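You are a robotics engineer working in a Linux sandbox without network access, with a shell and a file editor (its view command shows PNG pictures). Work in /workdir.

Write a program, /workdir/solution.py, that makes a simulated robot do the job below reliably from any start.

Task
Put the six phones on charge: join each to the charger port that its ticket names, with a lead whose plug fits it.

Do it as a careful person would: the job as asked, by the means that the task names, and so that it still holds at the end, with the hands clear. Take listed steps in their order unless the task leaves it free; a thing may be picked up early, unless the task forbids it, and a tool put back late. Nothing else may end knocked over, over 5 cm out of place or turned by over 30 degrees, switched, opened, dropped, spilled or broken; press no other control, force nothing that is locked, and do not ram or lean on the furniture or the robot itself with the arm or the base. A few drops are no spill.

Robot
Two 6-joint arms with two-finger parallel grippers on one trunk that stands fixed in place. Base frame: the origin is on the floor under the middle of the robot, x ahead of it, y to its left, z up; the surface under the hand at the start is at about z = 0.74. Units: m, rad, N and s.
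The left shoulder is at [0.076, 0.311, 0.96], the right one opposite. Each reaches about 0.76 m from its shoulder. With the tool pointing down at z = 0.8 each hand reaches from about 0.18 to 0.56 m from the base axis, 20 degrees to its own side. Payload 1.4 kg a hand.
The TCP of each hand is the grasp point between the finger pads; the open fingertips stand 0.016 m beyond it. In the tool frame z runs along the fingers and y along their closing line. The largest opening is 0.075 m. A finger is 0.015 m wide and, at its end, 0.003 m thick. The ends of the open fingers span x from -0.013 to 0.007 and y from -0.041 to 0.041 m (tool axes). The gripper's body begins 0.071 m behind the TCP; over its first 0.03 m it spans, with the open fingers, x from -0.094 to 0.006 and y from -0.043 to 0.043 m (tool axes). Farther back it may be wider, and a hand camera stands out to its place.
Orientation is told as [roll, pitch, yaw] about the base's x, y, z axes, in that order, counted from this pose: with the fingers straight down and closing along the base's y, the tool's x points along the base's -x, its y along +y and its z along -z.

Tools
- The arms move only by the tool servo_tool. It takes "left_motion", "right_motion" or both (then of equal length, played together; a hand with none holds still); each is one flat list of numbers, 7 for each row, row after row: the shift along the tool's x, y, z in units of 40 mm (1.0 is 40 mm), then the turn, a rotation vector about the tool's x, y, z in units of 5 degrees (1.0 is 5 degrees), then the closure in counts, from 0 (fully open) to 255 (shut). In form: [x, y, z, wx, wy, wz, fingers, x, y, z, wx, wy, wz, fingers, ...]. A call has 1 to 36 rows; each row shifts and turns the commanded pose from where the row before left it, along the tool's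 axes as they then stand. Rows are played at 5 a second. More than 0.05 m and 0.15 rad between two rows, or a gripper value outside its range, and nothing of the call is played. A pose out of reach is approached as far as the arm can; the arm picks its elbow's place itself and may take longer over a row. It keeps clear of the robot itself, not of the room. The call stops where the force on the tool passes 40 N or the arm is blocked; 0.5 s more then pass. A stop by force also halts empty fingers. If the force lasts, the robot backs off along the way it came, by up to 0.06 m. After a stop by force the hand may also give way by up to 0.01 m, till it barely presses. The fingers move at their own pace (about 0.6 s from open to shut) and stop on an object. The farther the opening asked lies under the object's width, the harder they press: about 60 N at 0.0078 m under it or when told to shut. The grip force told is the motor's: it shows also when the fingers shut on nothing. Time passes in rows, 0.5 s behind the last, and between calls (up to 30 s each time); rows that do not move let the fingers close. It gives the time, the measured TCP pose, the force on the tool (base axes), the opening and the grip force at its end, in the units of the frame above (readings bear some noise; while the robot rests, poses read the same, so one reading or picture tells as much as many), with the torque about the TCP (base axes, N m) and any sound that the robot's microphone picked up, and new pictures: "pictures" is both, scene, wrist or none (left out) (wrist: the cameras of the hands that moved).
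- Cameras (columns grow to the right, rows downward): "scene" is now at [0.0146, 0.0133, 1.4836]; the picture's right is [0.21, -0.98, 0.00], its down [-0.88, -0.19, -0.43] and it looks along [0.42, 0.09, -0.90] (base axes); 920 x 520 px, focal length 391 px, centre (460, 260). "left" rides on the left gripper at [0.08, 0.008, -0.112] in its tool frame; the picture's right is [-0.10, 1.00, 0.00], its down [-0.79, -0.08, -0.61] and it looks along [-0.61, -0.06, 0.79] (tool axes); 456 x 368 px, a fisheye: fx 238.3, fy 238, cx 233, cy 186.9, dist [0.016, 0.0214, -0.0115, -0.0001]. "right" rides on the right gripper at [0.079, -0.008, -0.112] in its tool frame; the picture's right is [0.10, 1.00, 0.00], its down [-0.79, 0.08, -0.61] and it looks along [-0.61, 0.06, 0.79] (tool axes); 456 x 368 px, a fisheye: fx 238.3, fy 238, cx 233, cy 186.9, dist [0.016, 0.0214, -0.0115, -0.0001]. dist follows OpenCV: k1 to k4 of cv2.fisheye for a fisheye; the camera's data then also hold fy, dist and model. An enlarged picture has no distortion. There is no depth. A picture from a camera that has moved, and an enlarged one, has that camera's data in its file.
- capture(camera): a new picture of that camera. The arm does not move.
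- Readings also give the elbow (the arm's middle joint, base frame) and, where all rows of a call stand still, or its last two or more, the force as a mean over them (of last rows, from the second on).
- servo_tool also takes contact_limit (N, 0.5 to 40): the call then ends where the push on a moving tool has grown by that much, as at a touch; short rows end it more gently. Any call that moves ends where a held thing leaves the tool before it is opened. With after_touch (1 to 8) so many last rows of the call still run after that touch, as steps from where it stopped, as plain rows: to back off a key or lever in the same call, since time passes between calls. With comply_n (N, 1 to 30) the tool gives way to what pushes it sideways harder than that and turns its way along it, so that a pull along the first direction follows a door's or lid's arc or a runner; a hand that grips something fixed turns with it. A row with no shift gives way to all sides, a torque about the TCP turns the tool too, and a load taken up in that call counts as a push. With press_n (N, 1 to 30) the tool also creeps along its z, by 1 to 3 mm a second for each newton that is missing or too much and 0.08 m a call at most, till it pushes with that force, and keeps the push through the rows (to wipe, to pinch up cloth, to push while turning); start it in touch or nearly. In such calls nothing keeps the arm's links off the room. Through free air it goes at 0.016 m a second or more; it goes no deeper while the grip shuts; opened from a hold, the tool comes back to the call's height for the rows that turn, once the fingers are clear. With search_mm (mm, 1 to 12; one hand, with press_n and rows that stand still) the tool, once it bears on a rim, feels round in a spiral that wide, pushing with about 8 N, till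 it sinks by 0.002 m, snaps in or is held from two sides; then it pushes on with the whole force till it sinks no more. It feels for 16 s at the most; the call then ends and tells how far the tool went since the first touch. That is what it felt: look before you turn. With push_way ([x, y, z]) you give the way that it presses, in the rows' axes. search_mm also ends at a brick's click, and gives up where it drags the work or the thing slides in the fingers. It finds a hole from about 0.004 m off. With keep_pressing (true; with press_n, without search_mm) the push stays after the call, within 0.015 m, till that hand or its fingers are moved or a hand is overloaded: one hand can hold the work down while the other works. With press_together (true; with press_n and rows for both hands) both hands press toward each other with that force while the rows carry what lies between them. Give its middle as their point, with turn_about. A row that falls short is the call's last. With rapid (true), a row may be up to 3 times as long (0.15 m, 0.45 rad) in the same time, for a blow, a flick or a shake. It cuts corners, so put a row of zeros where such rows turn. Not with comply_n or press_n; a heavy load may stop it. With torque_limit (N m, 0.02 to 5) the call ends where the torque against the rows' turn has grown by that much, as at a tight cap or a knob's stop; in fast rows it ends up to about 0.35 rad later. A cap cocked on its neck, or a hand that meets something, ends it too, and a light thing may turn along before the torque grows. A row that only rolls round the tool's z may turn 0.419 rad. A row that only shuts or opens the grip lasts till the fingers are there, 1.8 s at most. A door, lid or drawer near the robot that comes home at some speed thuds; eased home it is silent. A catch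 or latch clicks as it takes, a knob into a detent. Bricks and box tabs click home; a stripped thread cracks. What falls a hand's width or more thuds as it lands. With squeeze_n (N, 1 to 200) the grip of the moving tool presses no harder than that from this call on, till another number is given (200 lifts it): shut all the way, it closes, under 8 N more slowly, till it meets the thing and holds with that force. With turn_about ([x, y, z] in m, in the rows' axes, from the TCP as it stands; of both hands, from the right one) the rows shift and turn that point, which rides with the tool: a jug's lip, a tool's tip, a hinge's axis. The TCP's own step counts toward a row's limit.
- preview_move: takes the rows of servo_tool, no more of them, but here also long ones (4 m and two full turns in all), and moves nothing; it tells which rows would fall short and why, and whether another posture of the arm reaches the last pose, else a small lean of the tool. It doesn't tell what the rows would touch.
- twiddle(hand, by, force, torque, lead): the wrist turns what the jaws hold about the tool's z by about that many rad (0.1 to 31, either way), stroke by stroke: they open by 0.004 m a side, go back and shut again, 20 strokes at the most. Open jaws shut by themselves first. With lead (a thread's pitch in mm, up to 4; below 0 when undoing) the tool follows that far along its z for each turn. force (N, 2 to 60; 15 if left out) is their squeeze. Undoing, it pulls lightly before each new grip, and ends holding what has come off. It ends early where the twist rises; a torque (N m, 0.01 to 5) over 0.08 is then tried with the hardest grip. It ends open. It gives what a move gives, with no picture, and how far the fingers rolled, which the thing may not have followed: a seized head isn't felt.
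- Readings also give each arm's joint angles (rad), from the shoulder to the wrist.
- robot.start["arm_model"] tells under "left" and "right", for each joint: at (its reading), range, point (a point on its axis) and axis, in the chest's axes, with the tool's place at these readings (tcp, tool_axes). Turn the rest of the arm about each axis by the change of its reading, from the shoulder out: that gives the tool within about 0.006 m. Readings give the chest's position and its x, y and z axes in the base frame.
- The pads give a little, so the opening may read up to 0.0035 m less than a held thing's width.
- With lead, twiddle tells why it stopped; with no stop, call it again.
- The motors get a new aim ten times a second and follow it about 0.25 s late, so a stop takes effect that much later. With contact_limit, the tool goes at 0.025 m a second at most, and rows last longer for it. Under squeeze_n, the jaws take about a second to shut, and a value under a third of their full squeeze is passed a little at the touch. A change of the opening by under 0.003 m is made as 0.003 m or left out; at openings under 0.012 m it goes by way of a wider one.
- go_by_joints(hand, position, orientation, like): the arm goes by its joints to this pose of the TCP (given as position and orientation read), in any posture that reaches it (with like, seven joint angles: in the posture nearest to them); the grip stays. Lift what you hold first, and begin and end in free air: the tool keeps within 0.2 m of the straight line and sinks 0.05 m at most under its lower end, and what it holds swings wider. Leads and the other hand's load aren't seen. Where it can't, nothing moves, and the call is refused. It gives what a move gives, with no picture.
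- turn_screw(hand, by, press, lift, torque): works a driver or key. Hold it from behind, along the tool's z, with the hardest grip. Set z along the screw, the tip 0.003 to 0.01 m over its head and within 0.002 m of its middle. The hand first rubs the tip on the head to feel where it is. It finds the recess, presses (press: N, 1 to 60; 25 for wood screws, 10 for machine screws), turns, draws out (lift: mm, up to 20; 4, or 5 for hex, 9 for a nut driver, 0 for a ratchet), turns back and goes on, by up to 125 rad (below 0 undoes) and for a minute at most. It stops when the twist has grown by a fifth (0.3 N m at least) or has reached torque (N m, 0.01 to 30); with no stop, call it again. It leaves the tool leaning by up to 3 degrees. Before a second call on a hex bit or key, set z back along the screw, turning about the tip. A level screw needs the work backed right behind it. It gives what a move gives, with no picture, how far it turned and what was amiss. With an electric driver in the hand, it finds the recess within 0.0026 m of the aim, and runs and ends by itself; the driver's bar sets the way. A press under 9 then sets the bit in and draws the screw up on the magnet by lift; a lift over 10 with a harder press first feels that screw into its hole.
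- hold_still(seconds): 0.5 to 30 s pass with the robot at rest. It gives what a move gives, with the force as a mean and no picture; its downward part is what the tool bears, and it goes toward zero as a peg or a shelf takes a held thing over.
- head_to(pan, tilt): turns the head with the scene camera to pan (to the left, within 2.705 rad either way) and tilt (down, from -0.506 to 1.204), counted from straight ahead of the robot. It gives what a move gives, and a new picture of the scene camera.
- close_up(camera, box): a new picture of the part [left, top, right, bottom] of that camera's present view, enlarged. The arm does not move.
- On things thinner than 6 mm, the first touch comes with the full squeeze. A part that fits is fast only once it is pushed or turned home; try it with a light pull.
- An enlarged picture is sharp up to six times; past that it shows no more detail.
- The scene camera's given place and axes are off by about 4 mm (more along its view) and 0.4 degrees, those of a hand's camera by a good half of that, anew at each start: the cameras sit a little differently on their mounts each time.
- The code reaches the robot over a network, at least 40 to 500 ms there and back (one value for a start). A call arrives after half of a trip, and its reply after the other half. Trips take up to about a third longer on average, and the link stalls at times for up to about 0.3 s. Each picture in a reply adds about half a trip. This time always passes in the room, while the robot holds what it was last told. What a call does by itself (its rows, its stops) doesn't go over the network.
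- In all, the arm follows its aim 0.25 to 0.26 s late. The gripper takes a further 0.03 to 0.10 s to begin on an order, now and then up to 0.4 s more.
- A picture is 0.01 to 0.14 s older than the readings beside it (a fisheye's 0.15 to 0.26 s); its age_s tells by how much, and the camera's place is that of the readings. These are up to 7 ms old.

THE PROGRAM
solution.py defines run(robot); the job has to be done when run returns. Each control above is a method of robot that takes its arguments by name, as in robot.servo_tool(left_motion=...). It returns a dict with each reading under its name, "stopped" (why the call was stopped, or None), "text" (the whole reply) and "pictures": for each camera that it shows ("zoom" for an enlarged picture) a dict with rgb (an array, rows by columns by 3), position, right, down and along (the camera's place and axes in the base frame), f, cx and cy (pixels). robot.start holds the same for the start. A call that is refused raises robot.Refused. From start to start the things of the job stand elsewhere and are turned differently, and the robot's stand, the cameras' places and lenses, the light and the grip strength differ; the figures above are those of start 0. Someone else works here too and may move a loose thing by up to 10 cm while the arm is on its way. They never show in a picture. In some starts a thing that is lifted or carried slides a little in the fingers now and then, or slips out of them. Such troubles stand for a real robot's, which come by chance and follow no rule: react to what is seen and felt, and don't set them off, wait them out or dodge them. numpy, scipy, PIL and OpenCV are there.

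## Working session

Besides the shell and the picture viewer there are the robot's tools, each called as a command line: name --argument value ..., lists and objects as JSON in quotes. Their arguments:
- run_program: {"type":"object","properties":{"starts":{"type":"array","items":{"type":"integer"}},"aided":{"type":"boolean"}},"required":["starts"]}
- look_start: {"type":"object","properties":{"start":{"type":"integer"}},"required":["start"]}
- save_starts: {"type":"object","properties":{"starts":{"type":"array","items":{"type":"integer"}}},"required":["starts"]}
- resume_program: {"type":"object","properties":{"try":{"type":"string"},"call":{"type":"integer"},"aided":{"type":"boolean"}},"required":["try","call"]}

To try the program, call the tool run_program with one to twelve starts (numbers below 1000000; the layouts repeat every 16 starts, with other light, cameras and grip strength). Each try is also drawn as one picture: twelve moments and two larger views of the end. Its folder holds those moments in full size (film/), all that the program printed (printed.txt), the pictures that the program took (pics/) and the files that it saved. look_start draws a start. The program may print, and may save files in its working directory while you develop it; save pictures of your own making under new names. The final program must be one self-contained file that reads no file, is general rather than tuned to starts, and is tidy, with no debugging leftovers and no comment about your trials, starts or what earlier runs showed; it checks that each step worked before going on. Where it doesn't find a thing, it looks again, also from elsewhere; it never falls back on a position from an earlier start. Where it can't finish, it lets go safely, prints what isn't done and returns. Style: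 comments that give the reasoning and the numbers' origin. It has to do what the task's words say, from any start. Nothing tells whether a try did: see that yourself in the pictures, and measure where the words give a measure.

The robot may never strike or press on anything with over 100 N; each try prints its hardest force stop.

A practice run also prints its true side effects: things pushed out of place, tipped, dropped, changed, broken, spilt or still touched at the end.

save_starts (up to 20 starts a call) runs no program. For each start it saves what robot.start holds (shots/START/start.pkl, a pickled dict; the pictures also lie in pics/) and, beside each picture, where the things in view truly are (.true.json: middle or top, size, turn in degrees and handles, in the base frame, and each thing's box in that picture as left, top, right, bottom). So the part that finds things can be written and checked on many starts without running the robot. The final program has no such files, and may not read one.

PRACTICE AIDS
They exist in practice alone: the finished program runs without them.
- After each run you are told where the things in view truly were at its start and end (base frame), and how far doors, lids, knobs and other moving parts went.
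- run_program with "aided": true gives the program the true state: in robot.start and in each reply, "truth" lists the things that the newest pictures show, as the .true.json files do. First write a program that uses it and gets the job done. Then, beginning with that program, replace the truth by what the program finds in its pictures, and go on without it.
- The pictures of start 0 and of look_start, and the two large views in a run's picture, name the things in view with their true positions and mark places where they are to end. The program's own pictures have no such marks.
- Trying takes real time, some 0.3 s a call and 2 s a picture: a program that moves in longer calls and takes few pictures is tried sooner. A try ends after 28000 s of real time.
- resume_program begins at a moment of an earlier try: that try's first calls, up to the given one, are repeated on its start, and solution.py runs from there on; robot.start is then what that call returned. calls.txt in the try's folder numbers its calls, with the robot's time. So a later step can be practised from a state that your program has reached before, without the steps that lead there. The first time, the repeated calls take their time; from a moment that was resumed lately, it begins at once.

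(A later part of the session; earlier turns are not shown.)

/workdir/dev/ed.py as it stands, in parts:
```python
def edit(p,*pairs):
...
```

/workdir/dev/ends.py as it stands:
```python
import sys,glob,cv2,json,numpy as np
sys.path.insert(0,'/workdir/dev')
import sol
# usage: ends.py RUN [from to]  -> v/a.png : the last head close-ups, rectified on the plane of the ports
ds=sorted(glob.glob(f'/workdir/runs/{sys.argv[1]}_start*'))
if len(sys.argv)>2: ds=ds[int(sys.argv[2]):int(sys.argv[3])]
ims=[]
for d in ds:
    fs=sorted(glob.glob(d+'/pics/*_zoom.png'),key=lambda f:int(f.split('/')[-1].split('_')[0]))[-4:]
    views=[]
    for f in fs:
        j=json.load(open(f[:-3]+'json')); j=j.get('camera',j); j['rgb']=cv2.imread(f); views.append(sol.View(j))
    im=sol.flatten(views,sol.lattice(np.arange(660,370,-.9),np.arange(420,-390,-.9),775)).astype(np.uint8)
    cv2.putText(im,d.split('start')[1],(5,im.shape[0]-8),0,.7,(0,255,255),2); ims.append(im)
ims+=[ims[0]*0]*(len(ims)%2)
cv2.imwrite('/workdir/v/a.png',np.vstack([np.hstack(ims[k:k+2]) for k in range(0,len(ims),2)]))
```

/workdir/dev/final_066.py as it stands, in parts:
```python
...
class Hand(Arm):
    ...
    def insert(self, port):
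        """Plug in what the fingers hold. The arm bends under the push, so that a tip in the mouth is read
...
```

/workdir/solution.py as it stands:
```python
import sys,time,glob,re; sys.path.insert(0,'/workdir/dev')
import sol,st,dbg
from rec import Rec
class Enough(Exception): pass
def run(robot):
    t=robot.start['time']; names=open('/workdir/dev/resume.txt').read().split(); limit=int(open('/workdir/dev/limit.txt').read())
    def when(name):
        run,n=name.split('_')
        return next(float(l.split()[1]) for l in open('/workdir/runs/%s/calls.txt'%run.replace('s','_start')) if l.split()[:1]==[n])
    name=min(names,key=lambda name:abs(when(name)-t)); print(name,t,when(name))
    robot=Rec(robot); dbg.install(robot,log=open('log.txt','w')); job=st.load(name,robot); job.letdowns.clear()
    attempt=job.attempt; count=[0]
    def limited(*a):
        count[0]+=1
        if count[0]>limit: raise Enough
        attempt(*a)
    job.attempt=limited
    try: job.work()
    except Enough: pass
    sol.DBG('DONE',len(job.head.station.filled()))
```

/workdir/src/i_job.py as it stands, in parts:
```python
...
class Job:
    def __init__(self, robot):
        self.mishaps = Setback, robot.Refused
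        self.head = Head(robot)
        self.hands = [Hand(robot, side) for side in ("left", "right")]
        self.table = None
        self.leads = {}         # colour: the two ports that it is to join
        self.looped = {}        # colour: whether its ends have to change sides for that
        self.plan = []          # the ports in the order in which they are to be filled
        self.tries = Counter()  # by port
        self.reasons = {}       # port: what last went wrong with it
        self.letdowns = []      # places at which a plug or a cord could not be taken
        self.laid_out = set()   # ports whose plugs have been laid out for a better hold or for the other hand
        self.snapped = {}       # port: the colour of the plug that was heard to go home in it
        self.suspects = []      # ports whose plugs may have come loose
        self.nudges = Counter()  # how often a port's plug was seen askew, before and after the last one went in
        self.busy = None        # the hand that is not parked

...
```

```bash
cd /workdir && cat > /tmp/e.py <<'EOF'
import sys; sys.path.insert(0,'dev')
from ed import edit
edit('i_job.py',("""        self.mishaps = Setback, robot.Refused
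""","""        self.mishaps = Setback, robot.Refused, ValueError  # the last comes of a fit to a picture that shows nothing
"""))
edit('h_order.py',("""what counts is that no plug gets buried and the cords don't get plaited.\"\"\"""","""what counts is that no plug gets buried and the cords don't get plaited.
    The weights are rough counts of the extra steps that each kind of trouble takes to clear.\"\"\""""))
EOF
python3 /tmp/e.py && python3 dev/build.py && python3 dev/final.py solution.py && cp solution.py dev/final_073.py && rm -rf src_073 && cp -r src src_073 && diff dev/final_066.py solution.py; grep -n -i "open(\|pickle\|DBG\|SHOW\|truth\|trial\|start [0-9]\|print(" solution.py
```

```text
1969 lines
1281a1282
>             self.press(goal, FINGERTIP, [-1.5 * Z], hold=2)  # coming up off the mat, it overshoots by some mm
1503a1505,1507
>                 height = self.tip(port)[2]
>                 if height > 5:  # the rocking has levered the phone up, where it would stay on its cradle's posts
>                     self.lean(rigid(-height * Z) @ self.pose, np.outer((5, 5, 5, 5, 2, 0), X))
1589c1593,1594
<     is laid over others; what counts is that no plug gets buried and the cords don't get plaited."""
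---
>     is laid over others; what counts is that no plug gets buried and the cords don't get plaited.
>     The weights are rough counts of the extra steps that each kind of trouble takes to clear."""
1678c1683
<         self.mishaps = Setback, robot.Refused
---
>         self.mishaps = Setback, robot.Refused, ValueError  # the last comes of a fit to a picture that shows nothing
1687a1693
>         self.laid_out = set()   # ports whose plugs have been laid out for a better hold or for the other hand
1890a1897,1900
>         # A slim plug that is held by its tail or was taken askew tips under the push. Its cord may
>         # swing it askew again, so that it is laid straight only once.
>         askew = abs(heading(taken.hold)) > 10 * DEG and port not in self.laid_out
>         ill_held = plug.kind == "pin" and (taken.hold[0, 3] < -3 or askew)
1894,1895c1904,1905
<         elif not self.busy.can_serve(port) or plug.kind == "pin" and taken.hold[0, 3] < -3:
<             # It is laid out for the other hand, or for a better hold: a slim plug held by its tail tips under the push.
---
>         elif ill_held or not self.busy.can_serve(port):
>             self.laid_out.add(port)
3:The head camera finds the charger and the phones, reads the tickets, and after every step shows where
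374:    """How well (up to 1) and at which y the station's face shows an empty port: a dark opening in a light rim."""
388:    """The scene camera: surveys the station once and shows the mat whenever it is asked to."""
581:    """How many square mm of a plug's face, given by its corners, show a patch of another lead's colour."""
583:    shown, light = view.cover([face]) > view.cover(hidden), rgb.mean(2)
585:    if not shown.any():
591:        strange = ((tint.real < 0.5 * np.median(tint.real[shown])) | (tint.real > 1.35)
595:    return cv2.morphologyEx((strange & shown).astype(np.uint8), cv2.MORPH_OPEN, disc).sum() / scale ** 2
729:        # What a picture showed of a joint's play fades as that joint moves on.
806:        # A free arm settles within 11 mm. It is so soft that a snag shows here long before it shows in the force.
1009:        """Column and row at which the plan shows points."""
1055:        """At how many of twelve places behind a plug its cord shows."""
1094:    def shows(self, colour, points):
1108:        if min(map(len, flanks)) > 3:  # its own cord crosses the plug, on which it doesn't show
1328:        """Give up if another lead shows on each of these stretches of the held plug's top (shares of its length)."""
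1409:        """Take the bearings at a port, from what shows past the held plug. Returns whether the station is in place."""
1455:        shows that the tip is not in the mouth. Returns whether it snapped."""
1622:        carried = swept / 60 * self.table.shows(colour, line) / 2.5  # a cord is 2.5 points wide
1666:MAT_SPOTS = [(-125, 215, 0), (-125, -215, 0), (-310, 200, 0), (-310, -200, 0)]  # four enlarged pictures show the mat
1683:        self.mishaps = Setback, robot.Refused, ValueError  # the last comes of a fit to a picture that shows nothing
1738:            else:  # another cord may cover it, and a black plug hardly shows before a dark cradle
1964:        print("Not done:", setback)
1968:            print(f"Not done: {phone.name} is not joined to {port.name} ({'; '.join(reasons)}).")
```

run_program --starts '[402,403,405,406,407,408,409,411,413,414,415,417]'

```text
start 402: the program ran to its end; ended at 717 s after 501 calls; force stops 0; side effects: none; picture: runs/073_start402/film.png
truly, at the start (base frame, m): white lead middle [0.325, 0.043, 0.743]; white wide plug middle [0.465, 0.013, 0.744], turned -112.0 degrees; white small plug middle [0.451, -0.027, 0.744], turned -111.0 degrees; black lead middle [0.337, 0.402, 0.742]; black wide plug middle [0.468, 0.344, 0.744], turned -122.0 degrees; black pin plug middle [0.449, 0.306, 0.744], turned -122.0 degrees; yellow lead middle [0.273, -0.22, 0.742]; yellow wide plug middle [0.413, -0.247, 0.744], turned -110.0 degrees; yellow small plug middle [0.4, -0.287, 0.744], turned -110.0 degrees; teal lead middle [0.313, 0.187, 0.742]; teal wide plug middle [0.45, 0.231, 0.744], turned -81.0 degrees; teal small plug middle [0.457, 0.189, 0.744], turned -81.0 degrees; pink lead middle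 [0.311, 0.113, 0.743]; pink wide plug middle [0.456, 0.128, 0.744], turned -91.0 degrees; pink small plug middle [0.45, 0.088, 0.744], turned -92.0 degrees; brown lead middle [0.337, -0.193, 0.742]
truly, at the end (base frame, m): white lead middle [0.411, -0.023, 0.75]; white wide plug middle [0.531, 0.105, 0.772], turned -90.0 degrees; white small plug middle [0.531, -0.146, 0.772], turned -90.0 degrees; black lead middle [0.427, 0.139, 0.753]; black wide plug middle [0.53, 0.003, 0.772], turned -91.0 degrees; black pin plug middle [0.535, 0.272, 0.772], turned -90.0 degrees; yellow lead middle [0.399, -0.129, 0.753]; yellow wide plug middle [0.531, -0.031, 0.772], turned -90.0 degrees; yellow small plug middle [0.532, -0.234, 0.772], turned -90.0 degrees; teal lead middle [0.433, 0.214, 0.753]; teal wide plug middle [0.531, 0.071, 0.772], turned -90.0 degrees; teal small plug middle [0.532, 0.36, 0.772], turned -90.0 degrees; pink lead middle [0.435, 0.053, 0.754]; pink wide plug middle [0.531, -0.065, 0.772], turned -90.0 degrees; pink small plug middle [0.531, 0.185, 0.772], turned -88.0 degrees; brown lead middle [0.432, -0.137, 0.754]

start 403: the program ran to its end; ended at 719 s after 502 calls; force stops 0; side effects: none; picture: runs/073_start403/film.png
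truly, at the start (base frame, m): white lead middle [0.354, 0.02, 0.744]; white wide plug middle [0.498, -0.008, 0.744], turned -109.0 degrees; white small plug middle [0.477, -0.046, 0.744], turned -106.0 degrees; black lead middle [0.357, 0.369, 0.742]; black wide plug middle [0.498, 0.394, 0.744], turned -88.0 degrees; black pin plug middle [0.504, 0.352, 0.744], turned -88.0 degrees; yellow lead middle [0.301, -0.305, 0.742]; yellow wide plug middle [0.407, -0.209, 0.744], turned -56.0 degrees; yellow small plug middle [0.431, -0.243, 0.744], turned -56.0 degrees; teal lead middle [0.331, 0.235, 0.742]; teal wide plug middle [0.469, 0.198, 0.744], turned -113.0 degrees; teal small plug middle [0.453, 0.159, 0.744], turned -113.0 degrees; pink lead middle [0.296, 0.034, 0.743]; pink wide plug middle [0.428, 0.087, 0.744], turned -77.0 degrees; pink small plug middle [0.44, 0.049, 0.744], turned -76.0 degrees; brown lead middle [0.261, -0.032, 0.742]
truly, at the end (base frame, m): white lead middle [0.412, -0.033, 0.751]; white wide plug middle [0.531, 0.105, 0.772], turned -90.0 degrees; white small plug middle [0.531, -0.146, 0.772], turned -90.0 degrees; black lead middle [0.427, 0.14, 0.752]; black wide plug middle [0.53, 0.003, 0.772], turned -91.0 degrees; black pin plug middle [0.535, 0.272, 0.772], turned -90.0 degrees; yellow lead middle [0.399, -0.134, 0.752]; yellow wide plug middle [0.531, -0.031, 0.772], turned -90.0 degrees; yellow small plug middle [0.531, -0.234, 0.772], turned -90.0 degrees; teal lead middle [0.434, 0.215, 0.752]; teal wide plug middle [0.53, 0.071, 0.772], turned -90.0 degrees; teal small plug middle [0.531, 0.36, 0.772], turned -90.0 degrees; pink lead middle [0.438, 0.047, 0.753]; pink wide plug middle [0.53, -0.065, 0.772],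 turned -90.0 degrees; pink small plug middle [0.531, 0.185, 0.772], turned -89.0 degrees; brown lead middle [0.44, -0.117, 0.757]

start 405: the program ran to its end; ended at 878 s after 509 calls; force stops 0; side effects: none; picture: runs/073_start405/film.png
truly, at the start (base frame, m): white lead middle [0.296, 0.008, 0.742]; white wide plug middle [0.438, 0.022, 0.744], turned -93.0 degrees; white small plug middle [0.437, -0.02, 0.744], turned -93.0 degrees; black lead middle [0.298, 0.276, 0.742]; black wide plug middle [0.416, 0.358, 0.744], turned -65.0 degrees; black pin plug middle [0.438, 0.322, 0.744], turned -63.0 degrees; yellow lead middle [0.318, -0.215, 0.743]; yellow wide plug middle [0.454, -0.248, 0.744], turned -109.0 degrees; yellow small plug middle [0.445, -0.29, 0.744], turned -114.0 degrees; teal lead middle [0.377, 0.253, 0.743]; teal wide plug middle [0.517, 0.234, 0.744], turned -103.0 degrees; teal small plug middle [0.509, 0.193, 0.744], turned -108.0 degrees; pink lead middle [0.333, 0.159, 0.742]; pink wide plug middle [0.474, 0.131, 0.744], turned -110.0 degrees; pink small plug middle [0.46, 0.091, 0.744], turned -110.0 degrees; brown lead middle [0.278, -0.153, 0.742]
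truly, at the end (base frame, m): white lead middle [0.406, -0.02, 0.751]; white wide plug middle [0.531, 0.105, 0.772], turned -90.0 degrees; white small plug middle [0.531, -0.146, 0.772], turned -90.0 degrees; black lead middle [0.429, 0.145, 0.756]; black wide plug middle [0.53, 0.003, 0.772], turned -91.0 degrees; black pin plug middle [0.535, 0.272, 0.772], turned -90.0 degrees; yellow lead middle [0.4, -0.13, 0.751]; yellow wide plug middle [0.531, -0.031, 0.772], turned -90.0 degrees; yellow small plug middle [0.531, -0.234, 0.772], turned -90.0 degrees; teal lead middle [0.454, 0.21, 0.754]; teal wide plug middle [0.531, 0.071, 0.772], turned -90.0 degrees; teal small plug middle [0.532, 0.36, 0.772], turned -90.0 degrees; pink lead middle [0.422, 0.061, 0.754]; pink wide plug middle [0.53, -0.065, 0.772], turned -90.0 degrees; pink small plug middle [0.531, 0.186, 0.772], turned -89.0 degrees; brown lead middle [0.428, -0.138, 0.755]

start 406: the program ran to its end; ended at 746 s after 510 calls; force stops 0; side effects: none; picture: runs/073_start406/film.png
truly, at the start (base frame, m): white lead middle [0.354, -0.001, 0.743]; white wide plug middle [0.491, -0.037, 0.744], turned -112.0 degrees; white small plug middle [0.478, -0.077, 0.744], turned -113.0 degrees; black lead middle [0.359, 0.327, 0.742]; black wide plug middle [0.495, 0.371, 0.744], turned -80.0 degrees; black pin plug middle [0.507, 0.33, 0.744], turned -80.0 degrees; yellow lead middle [0.278, -0.307, 0.742]; yellow wide plug middle [0.396, -0.226, 0.744], turned -64.0 degrees; yellow small plug middle [0.415, -0.263, 0.744], turned -64.0 degrees; teal lead middle [0.362, 0.175, 0.742]; teal wide plug middle [0.488, 0.185, 0.744], turned -66.0 degrees; teal small plug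 middle [0.506, 0.147, 0.744], turned -67.0 degrees; pink lead middle [0.332, 0.044, 0.743]; pink wide plug middle [0.45, 0.126, 0.744], turned -66.0 degrees; pink small plug middle [0.468, 0.088, 0.744], turned -64.0 degrees; brown lead middle [0.324, -0.142, 0.742]
truly, at the end (base frame, m): white lead middle [0.44, -0.006, 0.753]; white wide plug middle [0.531, 0.105, 0.772], turned -90.0 degrees; white small plug middle [0.531, -0.146, 0.772], turned -90.0 degrees; black lead middle [0.416, 0.149, 0.759]; black wide plug middle [0.53, 0.003, 0.772], turned -90.0 degrees; black pin plug middle [0.535, 0.272, 0.772], turned -90.0 degrees; yellow lead middle [0.399, -0.13, 0.752]; yellow wide plug middle [0.531, -0.031, 0.772], turned -90.0 degrees; yellow small plug middle [0.531, -0.234, 0.772], turned -90.0 degrees; teal lead middle [0.442, 0.219, 0.756]; teal wide plug middle [0.531, 0.071, 0.772], turned -90.0 degrees; teal small plug middle [0.531, 0.36, 0.772], turned -90.0 degrees; pink lead middle [0.45, 0.048, 0.758]; pink wide plug middle [0.53, -0.065, 0.772], turned -90.0 degrees; pink small plug middle [0.532, 0.186, 0.772], turned -91.0 degrees; brown lead middle [0.429, -0.145, 0.752]

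start 407: the program ran to its end; ended at 774 s after 494 calls; force stops 0; side effects: none; picture: runs/073_start407/film.png
truly, at the start (base frame, m): white lead middle [0.324, 0.064, 0.744]; white wide plug middle [0.455, 0.006, 0.744], turned -122.0 degrees; white small plug middle [0.433, -0.029, 0.744], turned -123.0 degrees; black lead middle [0.297, 0.249, 0.742]; black wide plug middle [0.414, 0.332, 0.744], turned -63.0 degrees; black pin plug middle [0.437, 0.297, 0.744], turned -63.0 degrees; yellow lead middle [0.317, -0.173, 0.743]; yellow wide plug middle [0.458, -0.207, 0.744], turned -112.0 degrees; yellow small plug middle [0.437, -0.247, 0.744], turned -108.0 degrees; teal lead middle [0.367, 0.109, 0.743]; teal wide plug middle [0.487, 0.187, 0.744], turned -67.0 degrees; teal small plug middle [0.505, 0.15, 0.744], turned -67.0 degrees; pink lead middle [0.311, 0.1, 0.745]; pink wide plug middle [0.447, 0.146, 0.744], turned -79.0 degrees; pink small plug middle [0.454, 0.104, 0.744], turned -78.0 degrees; brown lead middle [0.304, -0.196, 0.743]
truly, at the end (base frame, m): white lead middle [0.452, -0.008, 0.756]; white wide plug middle [0.53, 0.105, 0.772], turned -89.0 degrees; white small plug middle [0.531, -0.146, 0.772], turned -90.0 degrees; black lead middle [0.426, 0.138, 0.756]; black wide plug middle [0.53, 0.003, 0.772], turned -91.0 degrees; black pin plug middle [0.535, 0.272, 0.772], turned -90.0 degrees; yellow lead middle [0.399, -0.134, 0.752]; yellow wide plug middle [0.53, -0.031, 0.772], turned -90.0 degrees; yellow small plug middle [0.531, -0.234, 0.772], turned -90.0 degrees; teal lead middle [0.471, 0.17, 0.757]; teal wide plug middle [0.531, 0.071, 0.772], turned -90.0 degrees; teal small plug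 middle [0.532, 0.36, 0.772], turned -89.0 degrees; pink lead middle [0.438, 0.057, 0.755]; pink wide plug middle [0.53, -0.065, 0.772], turned -91.0 degrees; pink small plug middle [0.531, 0.186, 0.772], turned -90.0 degrees; brown lead middle [0.429, -0.141, 0.755]

start 408: the program ran to its end; ended at 754 s after 512 calls; force stops 0; side effects: none; picture: runs/073_start408/film.png
truly, at the start (base frame, m): white lead middle [0.333, -0.013, 0.742]; white wide plug middle [0.473, 0.021, 0.744], turned -86.0 degrees; white small plug middle [0.476, -0.021, 0.744], turned -86.0 degrees; black lead middle [0.343, 0.351, 0.742]; black wide plug middle [0.483, 0.379, 0.744], turned -87.0 degrees; black pin plug middle [0.49, 0.337, 0.744], turned -87.0 degrees; yellow lead middle [0.378, -0.304, 0.742]; yellow wide plug middle [0.505, -0.237, 0.744], turned -71.0 degrees; yellow small plug middle [0.519, -0.277, 0.744], turned -71.0 degrees; teal lead middle [0.326, 0.212, 0.742]; teal wide plug middle [0.462, 0.256, 0.744], turned -81.0 degrees; teal small plug middle [0.47, 0.214, 0.744], turned -81.0 degrees; pink lead middle [0.332, 0.063, 0.742]; pink wide plug middle [0.463, 0.12, 0.744], turned -73.0 degrees; pink small plug middle [0.474, 0.079, 0.744], turned -71.0 degrees; brown lead middle [0.29, -0.102, 0.742]
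truly, at the end (base frame, m): white lead middle [0.406, -0.021, 0.751]; white wide plug middle [0.531, 0.105, 0.772], turned -90.0 degrees; white small plug middle [0.531, -0.146, 0.772], turned -90.0 degrees; black lead middle [0.413, 0.153, 0.758]; black wide plug middle [0.53, 0.003, 0.771], turned -90.0 degrees; black pin plug middle [0.535, 0.272, 0.772], turned -90.0 degrees; yellow lead middle [0.399, -0.134, 0.752]; yellow wide plug middle [0.53, -0.031, 0.772], turned -90.0 degrees; yellow small plug middle [0.531, -0.234, 0.771], turned -90.0 degrees; teal lead middle [0.434, 0.212, 0.756]; teal wide plug middle [0.531, 0.071, 0.772], turned -90.0 degrees; teal small plug middle [0.531, 0.36, 0.771], turned -90.0 degrees; pink lead middle [0.422, 0.061, 0.754]; pink wide plug middle [0.53, -0.065, 0.772], turned -90.0 degrees; pink small plug middle [0.531, 0.186, 0.772], turned -90.0 degrees; brown lead middle [0.429, -0.142, 0.754]

start 409: the program ran to its end; ended at 1643 s after 1314 calls; force stops 0; side effects: none; picture: runs/073_start409/film.png
truly, at the start (base frame, m): white lead middle [0.313, -0.098, 0.743]; white wide plug middle [0.433, -0.012, 0.744], turned -61.0 degrees; white small plug middle [0.448, -0.06, 0.744], turned -63.0 degrees; black lead middle [0.365, 0.314, 0.742]; black wide plug middle [0.492, 0.289, 0.744], turned -89.0 degrees; black pin plug middle [0.498, 0.247, 0.744], turned -89.0 degrees; yellow lead middle [0.369, -0.37, 0.742]; yellow wide plug middle [0.486, -0.287, 0.744], turned -63.0 degrees; yellow small plug middle [0.505, -0.325, 0.744], turned -63.0 degrees; teal lead middle [0.301, 0.261, 0.742]; teal wide plug middle [0.443, 0.248, 0.744], turned -104.0 degrees; teal small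 plug middle [0.434, 0.207, 0.744], turned -104.0 degrees; pink lead middle [0.345, 0.031, 0.742]; pink wide plug middle [0.454, 0.122, 0.744], turned -59.0 degrees; pink small plug middle [0.478, 0.087, 0.744], turned -59.0 degrees; brown lead middle [0.339, -0.085, 0.743]
truly, at the end (base frame, m): white lead middle [0.42, -0.047, 0.752]; white wide plug middle [0.531, 0.105, 0.772], turned -90.0 degrees; white small plug middle [0.531, -0.146, 0.772], turned -90.0 degrees; black lead middle [0.416, 0.13, 0.754]; black wide plug middle [0.53, 0.003, 0.772], turned -90.0 degrees; black pin plug middle [0.406, 0.259, 0.751], turned -93.0 degrees; yellow lead middle [0.422, -0.14, 0.755]; yellow wide plug middle [0.53, -0.031, 0.772], turned -90.0 degrees; yellow small plug middle [0.531, -0.234, 0.772], turned -91.0 degrees; teal lead middle [0.428, 0.21, 0.752]; teal wide plug middle [0.53, 0.071, 0.772], turned -90.0 degrees; teal small plug middle [0.531, 0.36, 0.772], turned -89.0 degrees; pink lead middle [0.425, 0.074, 0.754]; pink wide plug middle [0.53, -0.065, 0.772], turned -90.0 degrees; pink small plug middle [0.531, 0.185, 0.772], turned -90.0 degrees; brown lead middle [0.431, -0.13, 0.753]
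Not done: phone 2 from the left is not joined to charger port 4 (the fingers closed on something else than the black pin plug).

start 411: the program ran to its end; ended at 768 s after 507 calls; force stops 0; side effects: none; picture: runs/073_start411/film.png
truly, at the start (base frame, m): white lead middle [0.324, -0.053, 0.742]; white wide plug middle [0.461, -0.001, 0.744], turned -79.0 degrees; white small plug middle [0.463, -0.041, 0.744], turned -81.0 degrees; black lead middle [0.351, 0.432, 0.742]; black wide plug middle [0.476, 0.364, 0.744], turned -127.0 degrees; black pin plug middle [0.455, 0.327, 0.744], turned -127.0 degrees; yellow lead middle [0.374, -0.27, 0.742]; yellow wide plug middle [0.505, -0.212, 0.744], turned -74.0 degrees; yellow small plug middle [0.517, -0.252, 0.744], turned -74.0 degrees; teal lead middle [0.298, 0.17, 0.742]; teal wide plug middle [0.433, 0.217, 0.744], turned -79.0 degrees; teal small plug middle [0.442, 0.176, 0.744], turned -79.0 degrees; pink lead middle [0.384, 0.128, 0.742]; pink wide plug middle [0.517, 0.176, 0.744], turned -116.0 degrees; pink small plug middle [0.499, 0.138, 0.744], turned -116.0 degrees; brown lead middle [0.308, -0.093, 0.744]
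truly, at the end (base frame, m): white lead middle [0.405, -0.023, 0.75]; white wide plug middle [0.53, 0.105, 0.772], turned -89.0 degrees; white small plug middle [0.531, -0.146, 0.772], turned -90.0 degrees; black lead middle [0.416, 0.146, 0.761]; black wide plug middle [0.53, 0.003, 0.772], turned -91.0 degrees; black pin plug middle [0.535, 0.272, 0.772], turned 90.0 degrees; yellow lead middle [0.409, -0.153, 0.751]; yellow wide plug middle [0.531, -0.031, 0.772], turned -90.0 degrees; yellow small plug middle [0.531, -0.234, 0.772], turned -91.0 degrees; teal lead middle [0.434, 0.212, 0.756]; teal wide plug middle [0.53, 0.071, 0.771], turned -90.0 degrees; teal small plug middle [0.531, 0.359, 0.772], turned -89.0 degrees; pink lead middle [0.429, 0.055, 0.753]; pink wide plug middle [0.53, -0.065, 0.772], turned -91.0 degrees; pink small plug middle [0.531, 0.185, 0.772], turned -90.0 degrees; brown lead middle [0.431, -0.14, 0.751]

start 413: the program ran to its end; ended at 888 s after 592 calls; force stops 0; side effects: none; picture: runs/073_start413/film.png
truly, at the start (base frame, m): white lead middle [0.296, -0.05, 0.742]; white wide plug middle [0.435, -0.016, 0.744], turned -85.0 degrees; white small plug middle [0.439, -0.058, 0.744], turned -85.0 degrees; black lead middle [0.276, 0.336, 0.742]; black wide plug middle [0.409, 0.284, 0.744], turned -120.0 degrees; black pin plug middle [0.392, 0.245, 0.744], turned -120.0 degrees; yellow lead middle [0.376, -0.353, 0.742]; yellow wide plug middle [0.502, -0.285, 0.744], turned -71.0 degrees; yellow small plug middle [0.517, -0.325, 0.744], turned -71.0 degrees; teal lead middle [0.377, 0.2, 0.742]; teal wide plug middle [0.512, 0.248, 0.744], turned -79.0 degrees; teal small plug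 middle [0.52, 0.206, 0.744], turned -79.0 degrees; pink lead middle [0.319, 0.078, 0.742]; pink wide plug middle [0.462, 0.069, 0.744], turned -102.0 degrees; pink small plug middle [0.454, 0.028, 0.744], turned -102.0 degrees; brown lead middle [0.388, -0.228, 0.742]
truly, at the end (base frame, m): white lead middle [0.406, -0.019, 0.752]; white wide plug middle [0.531, 0.105, 0.772], turned -90.0 degrees; white small plug middle [0.532, -0.146, 0.772], turned -90.0 degrees; black lead middle [0.426, 0.135, 0.755]; black wide plug middle [0.531, 0.003, 0.772], turned -90.0 degrees; black pin plug middle [0.535, 0.272, 0.772], turned -90.0 degrees; yellow lead middle [0.423, -0.14, 0.755]; yellow wide plug middle [0.531, -0.031, 0.772], turned -90.0 degrees; yellow small plug middle [0.532, -0.233, 0.772], turned -90.0 degrees; teal lead middle [0.435, 0.214, 0.753]; teal wide plug middle [0.531, 0.071, 0.772], turned -90.0 degrees; teal small plug middle [0.532, 0.36, 0.772], turned -90.0 degrees; pink lead middle [0.425, 0.06, 0.75]; pink wide plug middle [0.53, -0.065, 0.772], turned -90.0 degrees; pink small plug middle [0.532, 0.185, 0.772], turned -90.0 degrees; brown lead middle [0.432, -0.141, 0.756]

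start 414: the program ran to its end; ended at 961 s after 588 calls; force stops 0; side effects: none; picture: runs/073_start414/film.png
truly, at the start (base frame, m): white lead middle [0.277, -0.007, 0.742]; white wide plug middle [0.417, 0.018, 0.744], turned -88.0 degrees; white small plug middle [0.42, -0.024, 0.744], turned -88.0 degrees; black lead middle [0.276, 0.271, 0.743]; black wide plug middle [0.409, 0.336, 0.744], turned -76.0 degrees; black pin plug middle [0.415, 0.294, 0.744], turned -70.0 degrees; yellow lead middle [0.328, -0.378, 0.742]; yellow wide plug middle [0.428, -0.276, 0.744], turned -53.0 degrees; yellow small plug middle [0.454, -0.309, 0.744], turned -53.0 degrees; teal lead middle [0.31, 0.264, 0.743]; teal wide plug middle [0.435, 0.197, 0.744], turned -123.0 degrees; teal small plug middle [0.411, 0.162, 0.744], turned -128.0 degrees; pink lead middle [0.361, 0.067, 0.742]; pink wide plug middle [0.5, 0.038, 0.744], turned -110.0 degrees; pink small plug middle [0.486, -0.002, 0.744], turned -110.0 degrees; brown lead middle [0.312, -0.179, 0.742]
truly, at the end (base frame, m): white lead middle [0.406, -0.022, 0.751]; white wide plug middle [0.531, 0.105, 0.772], turned -90.0 degrees; white small plug middle [0.531, -0.146, 0.772], turned -90.0 degrees; black lead middle [0.459, 0.135, 0.767]; black wide plug middle [0.53, 0.003, 0.772], turned -90.0 degrees; black pin plug middle [0.535, 0.271, 0.772], turned -89.0 degrees; yellow lead middle [0.399, -0.13, 0.753]; yellow wide plug middle [0.531, -0.031, 0.772], turned -90.0 degrees; yellow small plug middle [0.531, -0.234, 0.772], turned -90.0 degrees; teal lead middle [0.463, 0.193, 0.766]; teal wide plug middle [0.531, 0.071, 0.772], turned -90.0 degrees; teal small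 plug middle [0.531, 0.359, 0.772], turned -89.0 degrees; pink lead middle [0.423, 0.064, 0.751]; pink wide plug middle [0.53, -0.065, 0.772], turned -90.0 degrees; pink small plug middle [0.531, 0.186, 0.772], turned -90.0 degrees; brown lead middle [0.431, -0.141, 0.753]

start 415: the program ran to its end; ended at 755 s after 497 calls; force stops 0; side effects: none; picture: runs/073_start415/film.png
truly, at the start (base frame, m): white lead middle [0.301, 0.007, 0.743]; white wide plug middle [0.446, 0.004, 0.744], turned -97.0 degrees; white small plug middle [0.435, -0.032, 0.744], turned -90.0 degrees; black lead middle [0.355, 0.33, 0.742]; black wide plug middle [0.498, 0.341, 0.744], turned -94.0 degrees; black pin plug middle [0.499, 0.298, 0.744], turned -94.0 degrees; yellow lead middle [0.295, -0.348, 0.742]; yellow wide plug middle [0.401, -0.251, 0.744], turned -56.0 degrees; yellow small plug middle [0.425, -0.286, 0.744], turned -56.0 degrees; teal lead middle [0.313, 0.243, 0.742]; teal wide plug middle [0.456, 0.228, 0.744], turned -104.0 degrees; teal small plug middle [0.446, 0.187, 0.744], turned -105.0 degrees; pink lead middle [0.312, 0.041, 0.742]; pink wide plug middle [0.445, 0.104, 0.744], turned -67.0 degrees; pink small plug middle [0.45, 0.06, 0.744], turned -69.0 degrees; brown lead middle [0.308, -0.181, 0.742]
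truly, at the end (base frame, m): white lead middle [0.407, -0.006, 0.75]; white wide plug middle [0.531, 0.105, 0.772], turned -90.0 degrees; white small plug middle [0.532, -0.146, 0.772], turned -90.0 degrees; black lead middle [0.429, 0.135, 0.753]; black wide plug middle [0.53, 0.003, 0.772], turned -90.0 degrees; black pin plug middle [0.535, 0.272, 0.772], turned -90.0 degrees; yellow lead middle [0.399, -0.13, 0.752]; yellow wide plug middle [0.531, -0.031, 0.772], turned -90.0 degrees; yellow small plug middle [0.531, -0.234, 0.771], turned -90.0 degrees; teal lead middle [0.43, 0.216, 0.755]; teal wide plug middle [0.531, 0.071, 0.772], turned -90.0 degrees; teal small plug middle [0.531, 0.36, 0.772], turned -90.0 degrees; pink lead middle [0.426, 0.061, 0.754]; pink wide plug middle [0.53, -0.065, 0.772], turned -90.0 degrees; pink small plug middle [0.531, 0.185, 0.772], turned -90.0 degrees; brown lead middle [0.43, -0.142, 0.753]

start 417: the program ran to its end; ended at 1627 s after 894 calls; force stops 0; side effects: none; picture: runs/073_start417/film.png
truly, at the start (base frame, m): white lead middle [0.309, 0.044, 0.742]; white wide plug middle [0.45, 0.021, 0.744], turned -108.0 degrees; white small plug middle [0.438, -0.019, 0.744], turned -108.0 degrees; black lead middle [0.308, 0.218, 0.742]; black wide plug middle [0.422, 0.305, 0.745], turned -64.0 degrees; black pin plug middle [0.446, 0.27, 0.744], turned -62.0 degrees; yellow lead middle [0.32, -0.236, 0.743]; yellow wide plug middle [0.461, -0.241, 0.744], turned -98.0 degrees; yellow small plug middle [0.458, -0.283, 0.744], turned -100.0 degrees; teal lead middle [0.297, 0.246, 0.743]; teal wide plug middle [0.438, 0.21, 0.745], turned -115.0 degrees; teal small plug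 middle [0.417, 0.169, 0.744], turned -111.0 degrees; pink lead middle [0.365, 0.107, 0.743]; pink wide plug middle [0.494, 0.176, 0.744], turned -94.0 degrees; pink small plug middle [0.492, 0.134, 0.744], turned -94.0 degrees; brown lead middle [0.295, -0.193, 0.742]
truly, at the end (base frame, m): white lead middle [0.406, -0.022, 0.751]; white wide plug middle [0.531, 0.105, 0.772], turned -90.0 degrees; white small plug middle [0.531, -0.146, 0.772], turned -90.0 degrees; black lead middle [0.432, 0.148, 0.753]; black wide plug middle [0.53, 0.003, 0.772], turned -91.0 degrees; black pin plug middle [0.535, 0.272, 0.772], turned -100.0 degrees; yellow lead middle [0.399, -0.132, 0.752]; yellow wide plug middle [0.531, -0.031, 0.772], turned -90.0 degrees; yellow small plug middle [0.531, -0.234, 0.772], turned -90.0 degrees; teal lead middle [0.488, 0.231, 0.764]; teal wide plug middle [0.53, 0.071, 0.772], turned -91.0 degrees; teal small plug middle [0.531, 0.36, 0.772], turned -90.0 degrees; pink lead middle [0.427, 0.057, 0.752]; pink wide plug middle [0.53, -0.065, 0.772], turned -90.0 degrees; pink small plug middle [0.531, 0.186, 0.772], turned -90.0 degrees; brown lead middle [0.429, -0.144, 0.754]
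```

```bash
cd /workdir && python3 dev/ends.py 073 && ls runs/073_start409 | head && tail -n 30 runs/073_start409/printed.txt && wc -l solution.py && diff solution.py dev/final_073.py && echo same
```

```text
calls.txt
film
film.png
pics
printed.txt
solution.py
Not done: phone 2 from the left is not joined to charger port 4 (the fingers closed on something else than the black pin plug).
1968 solution.py
same
```

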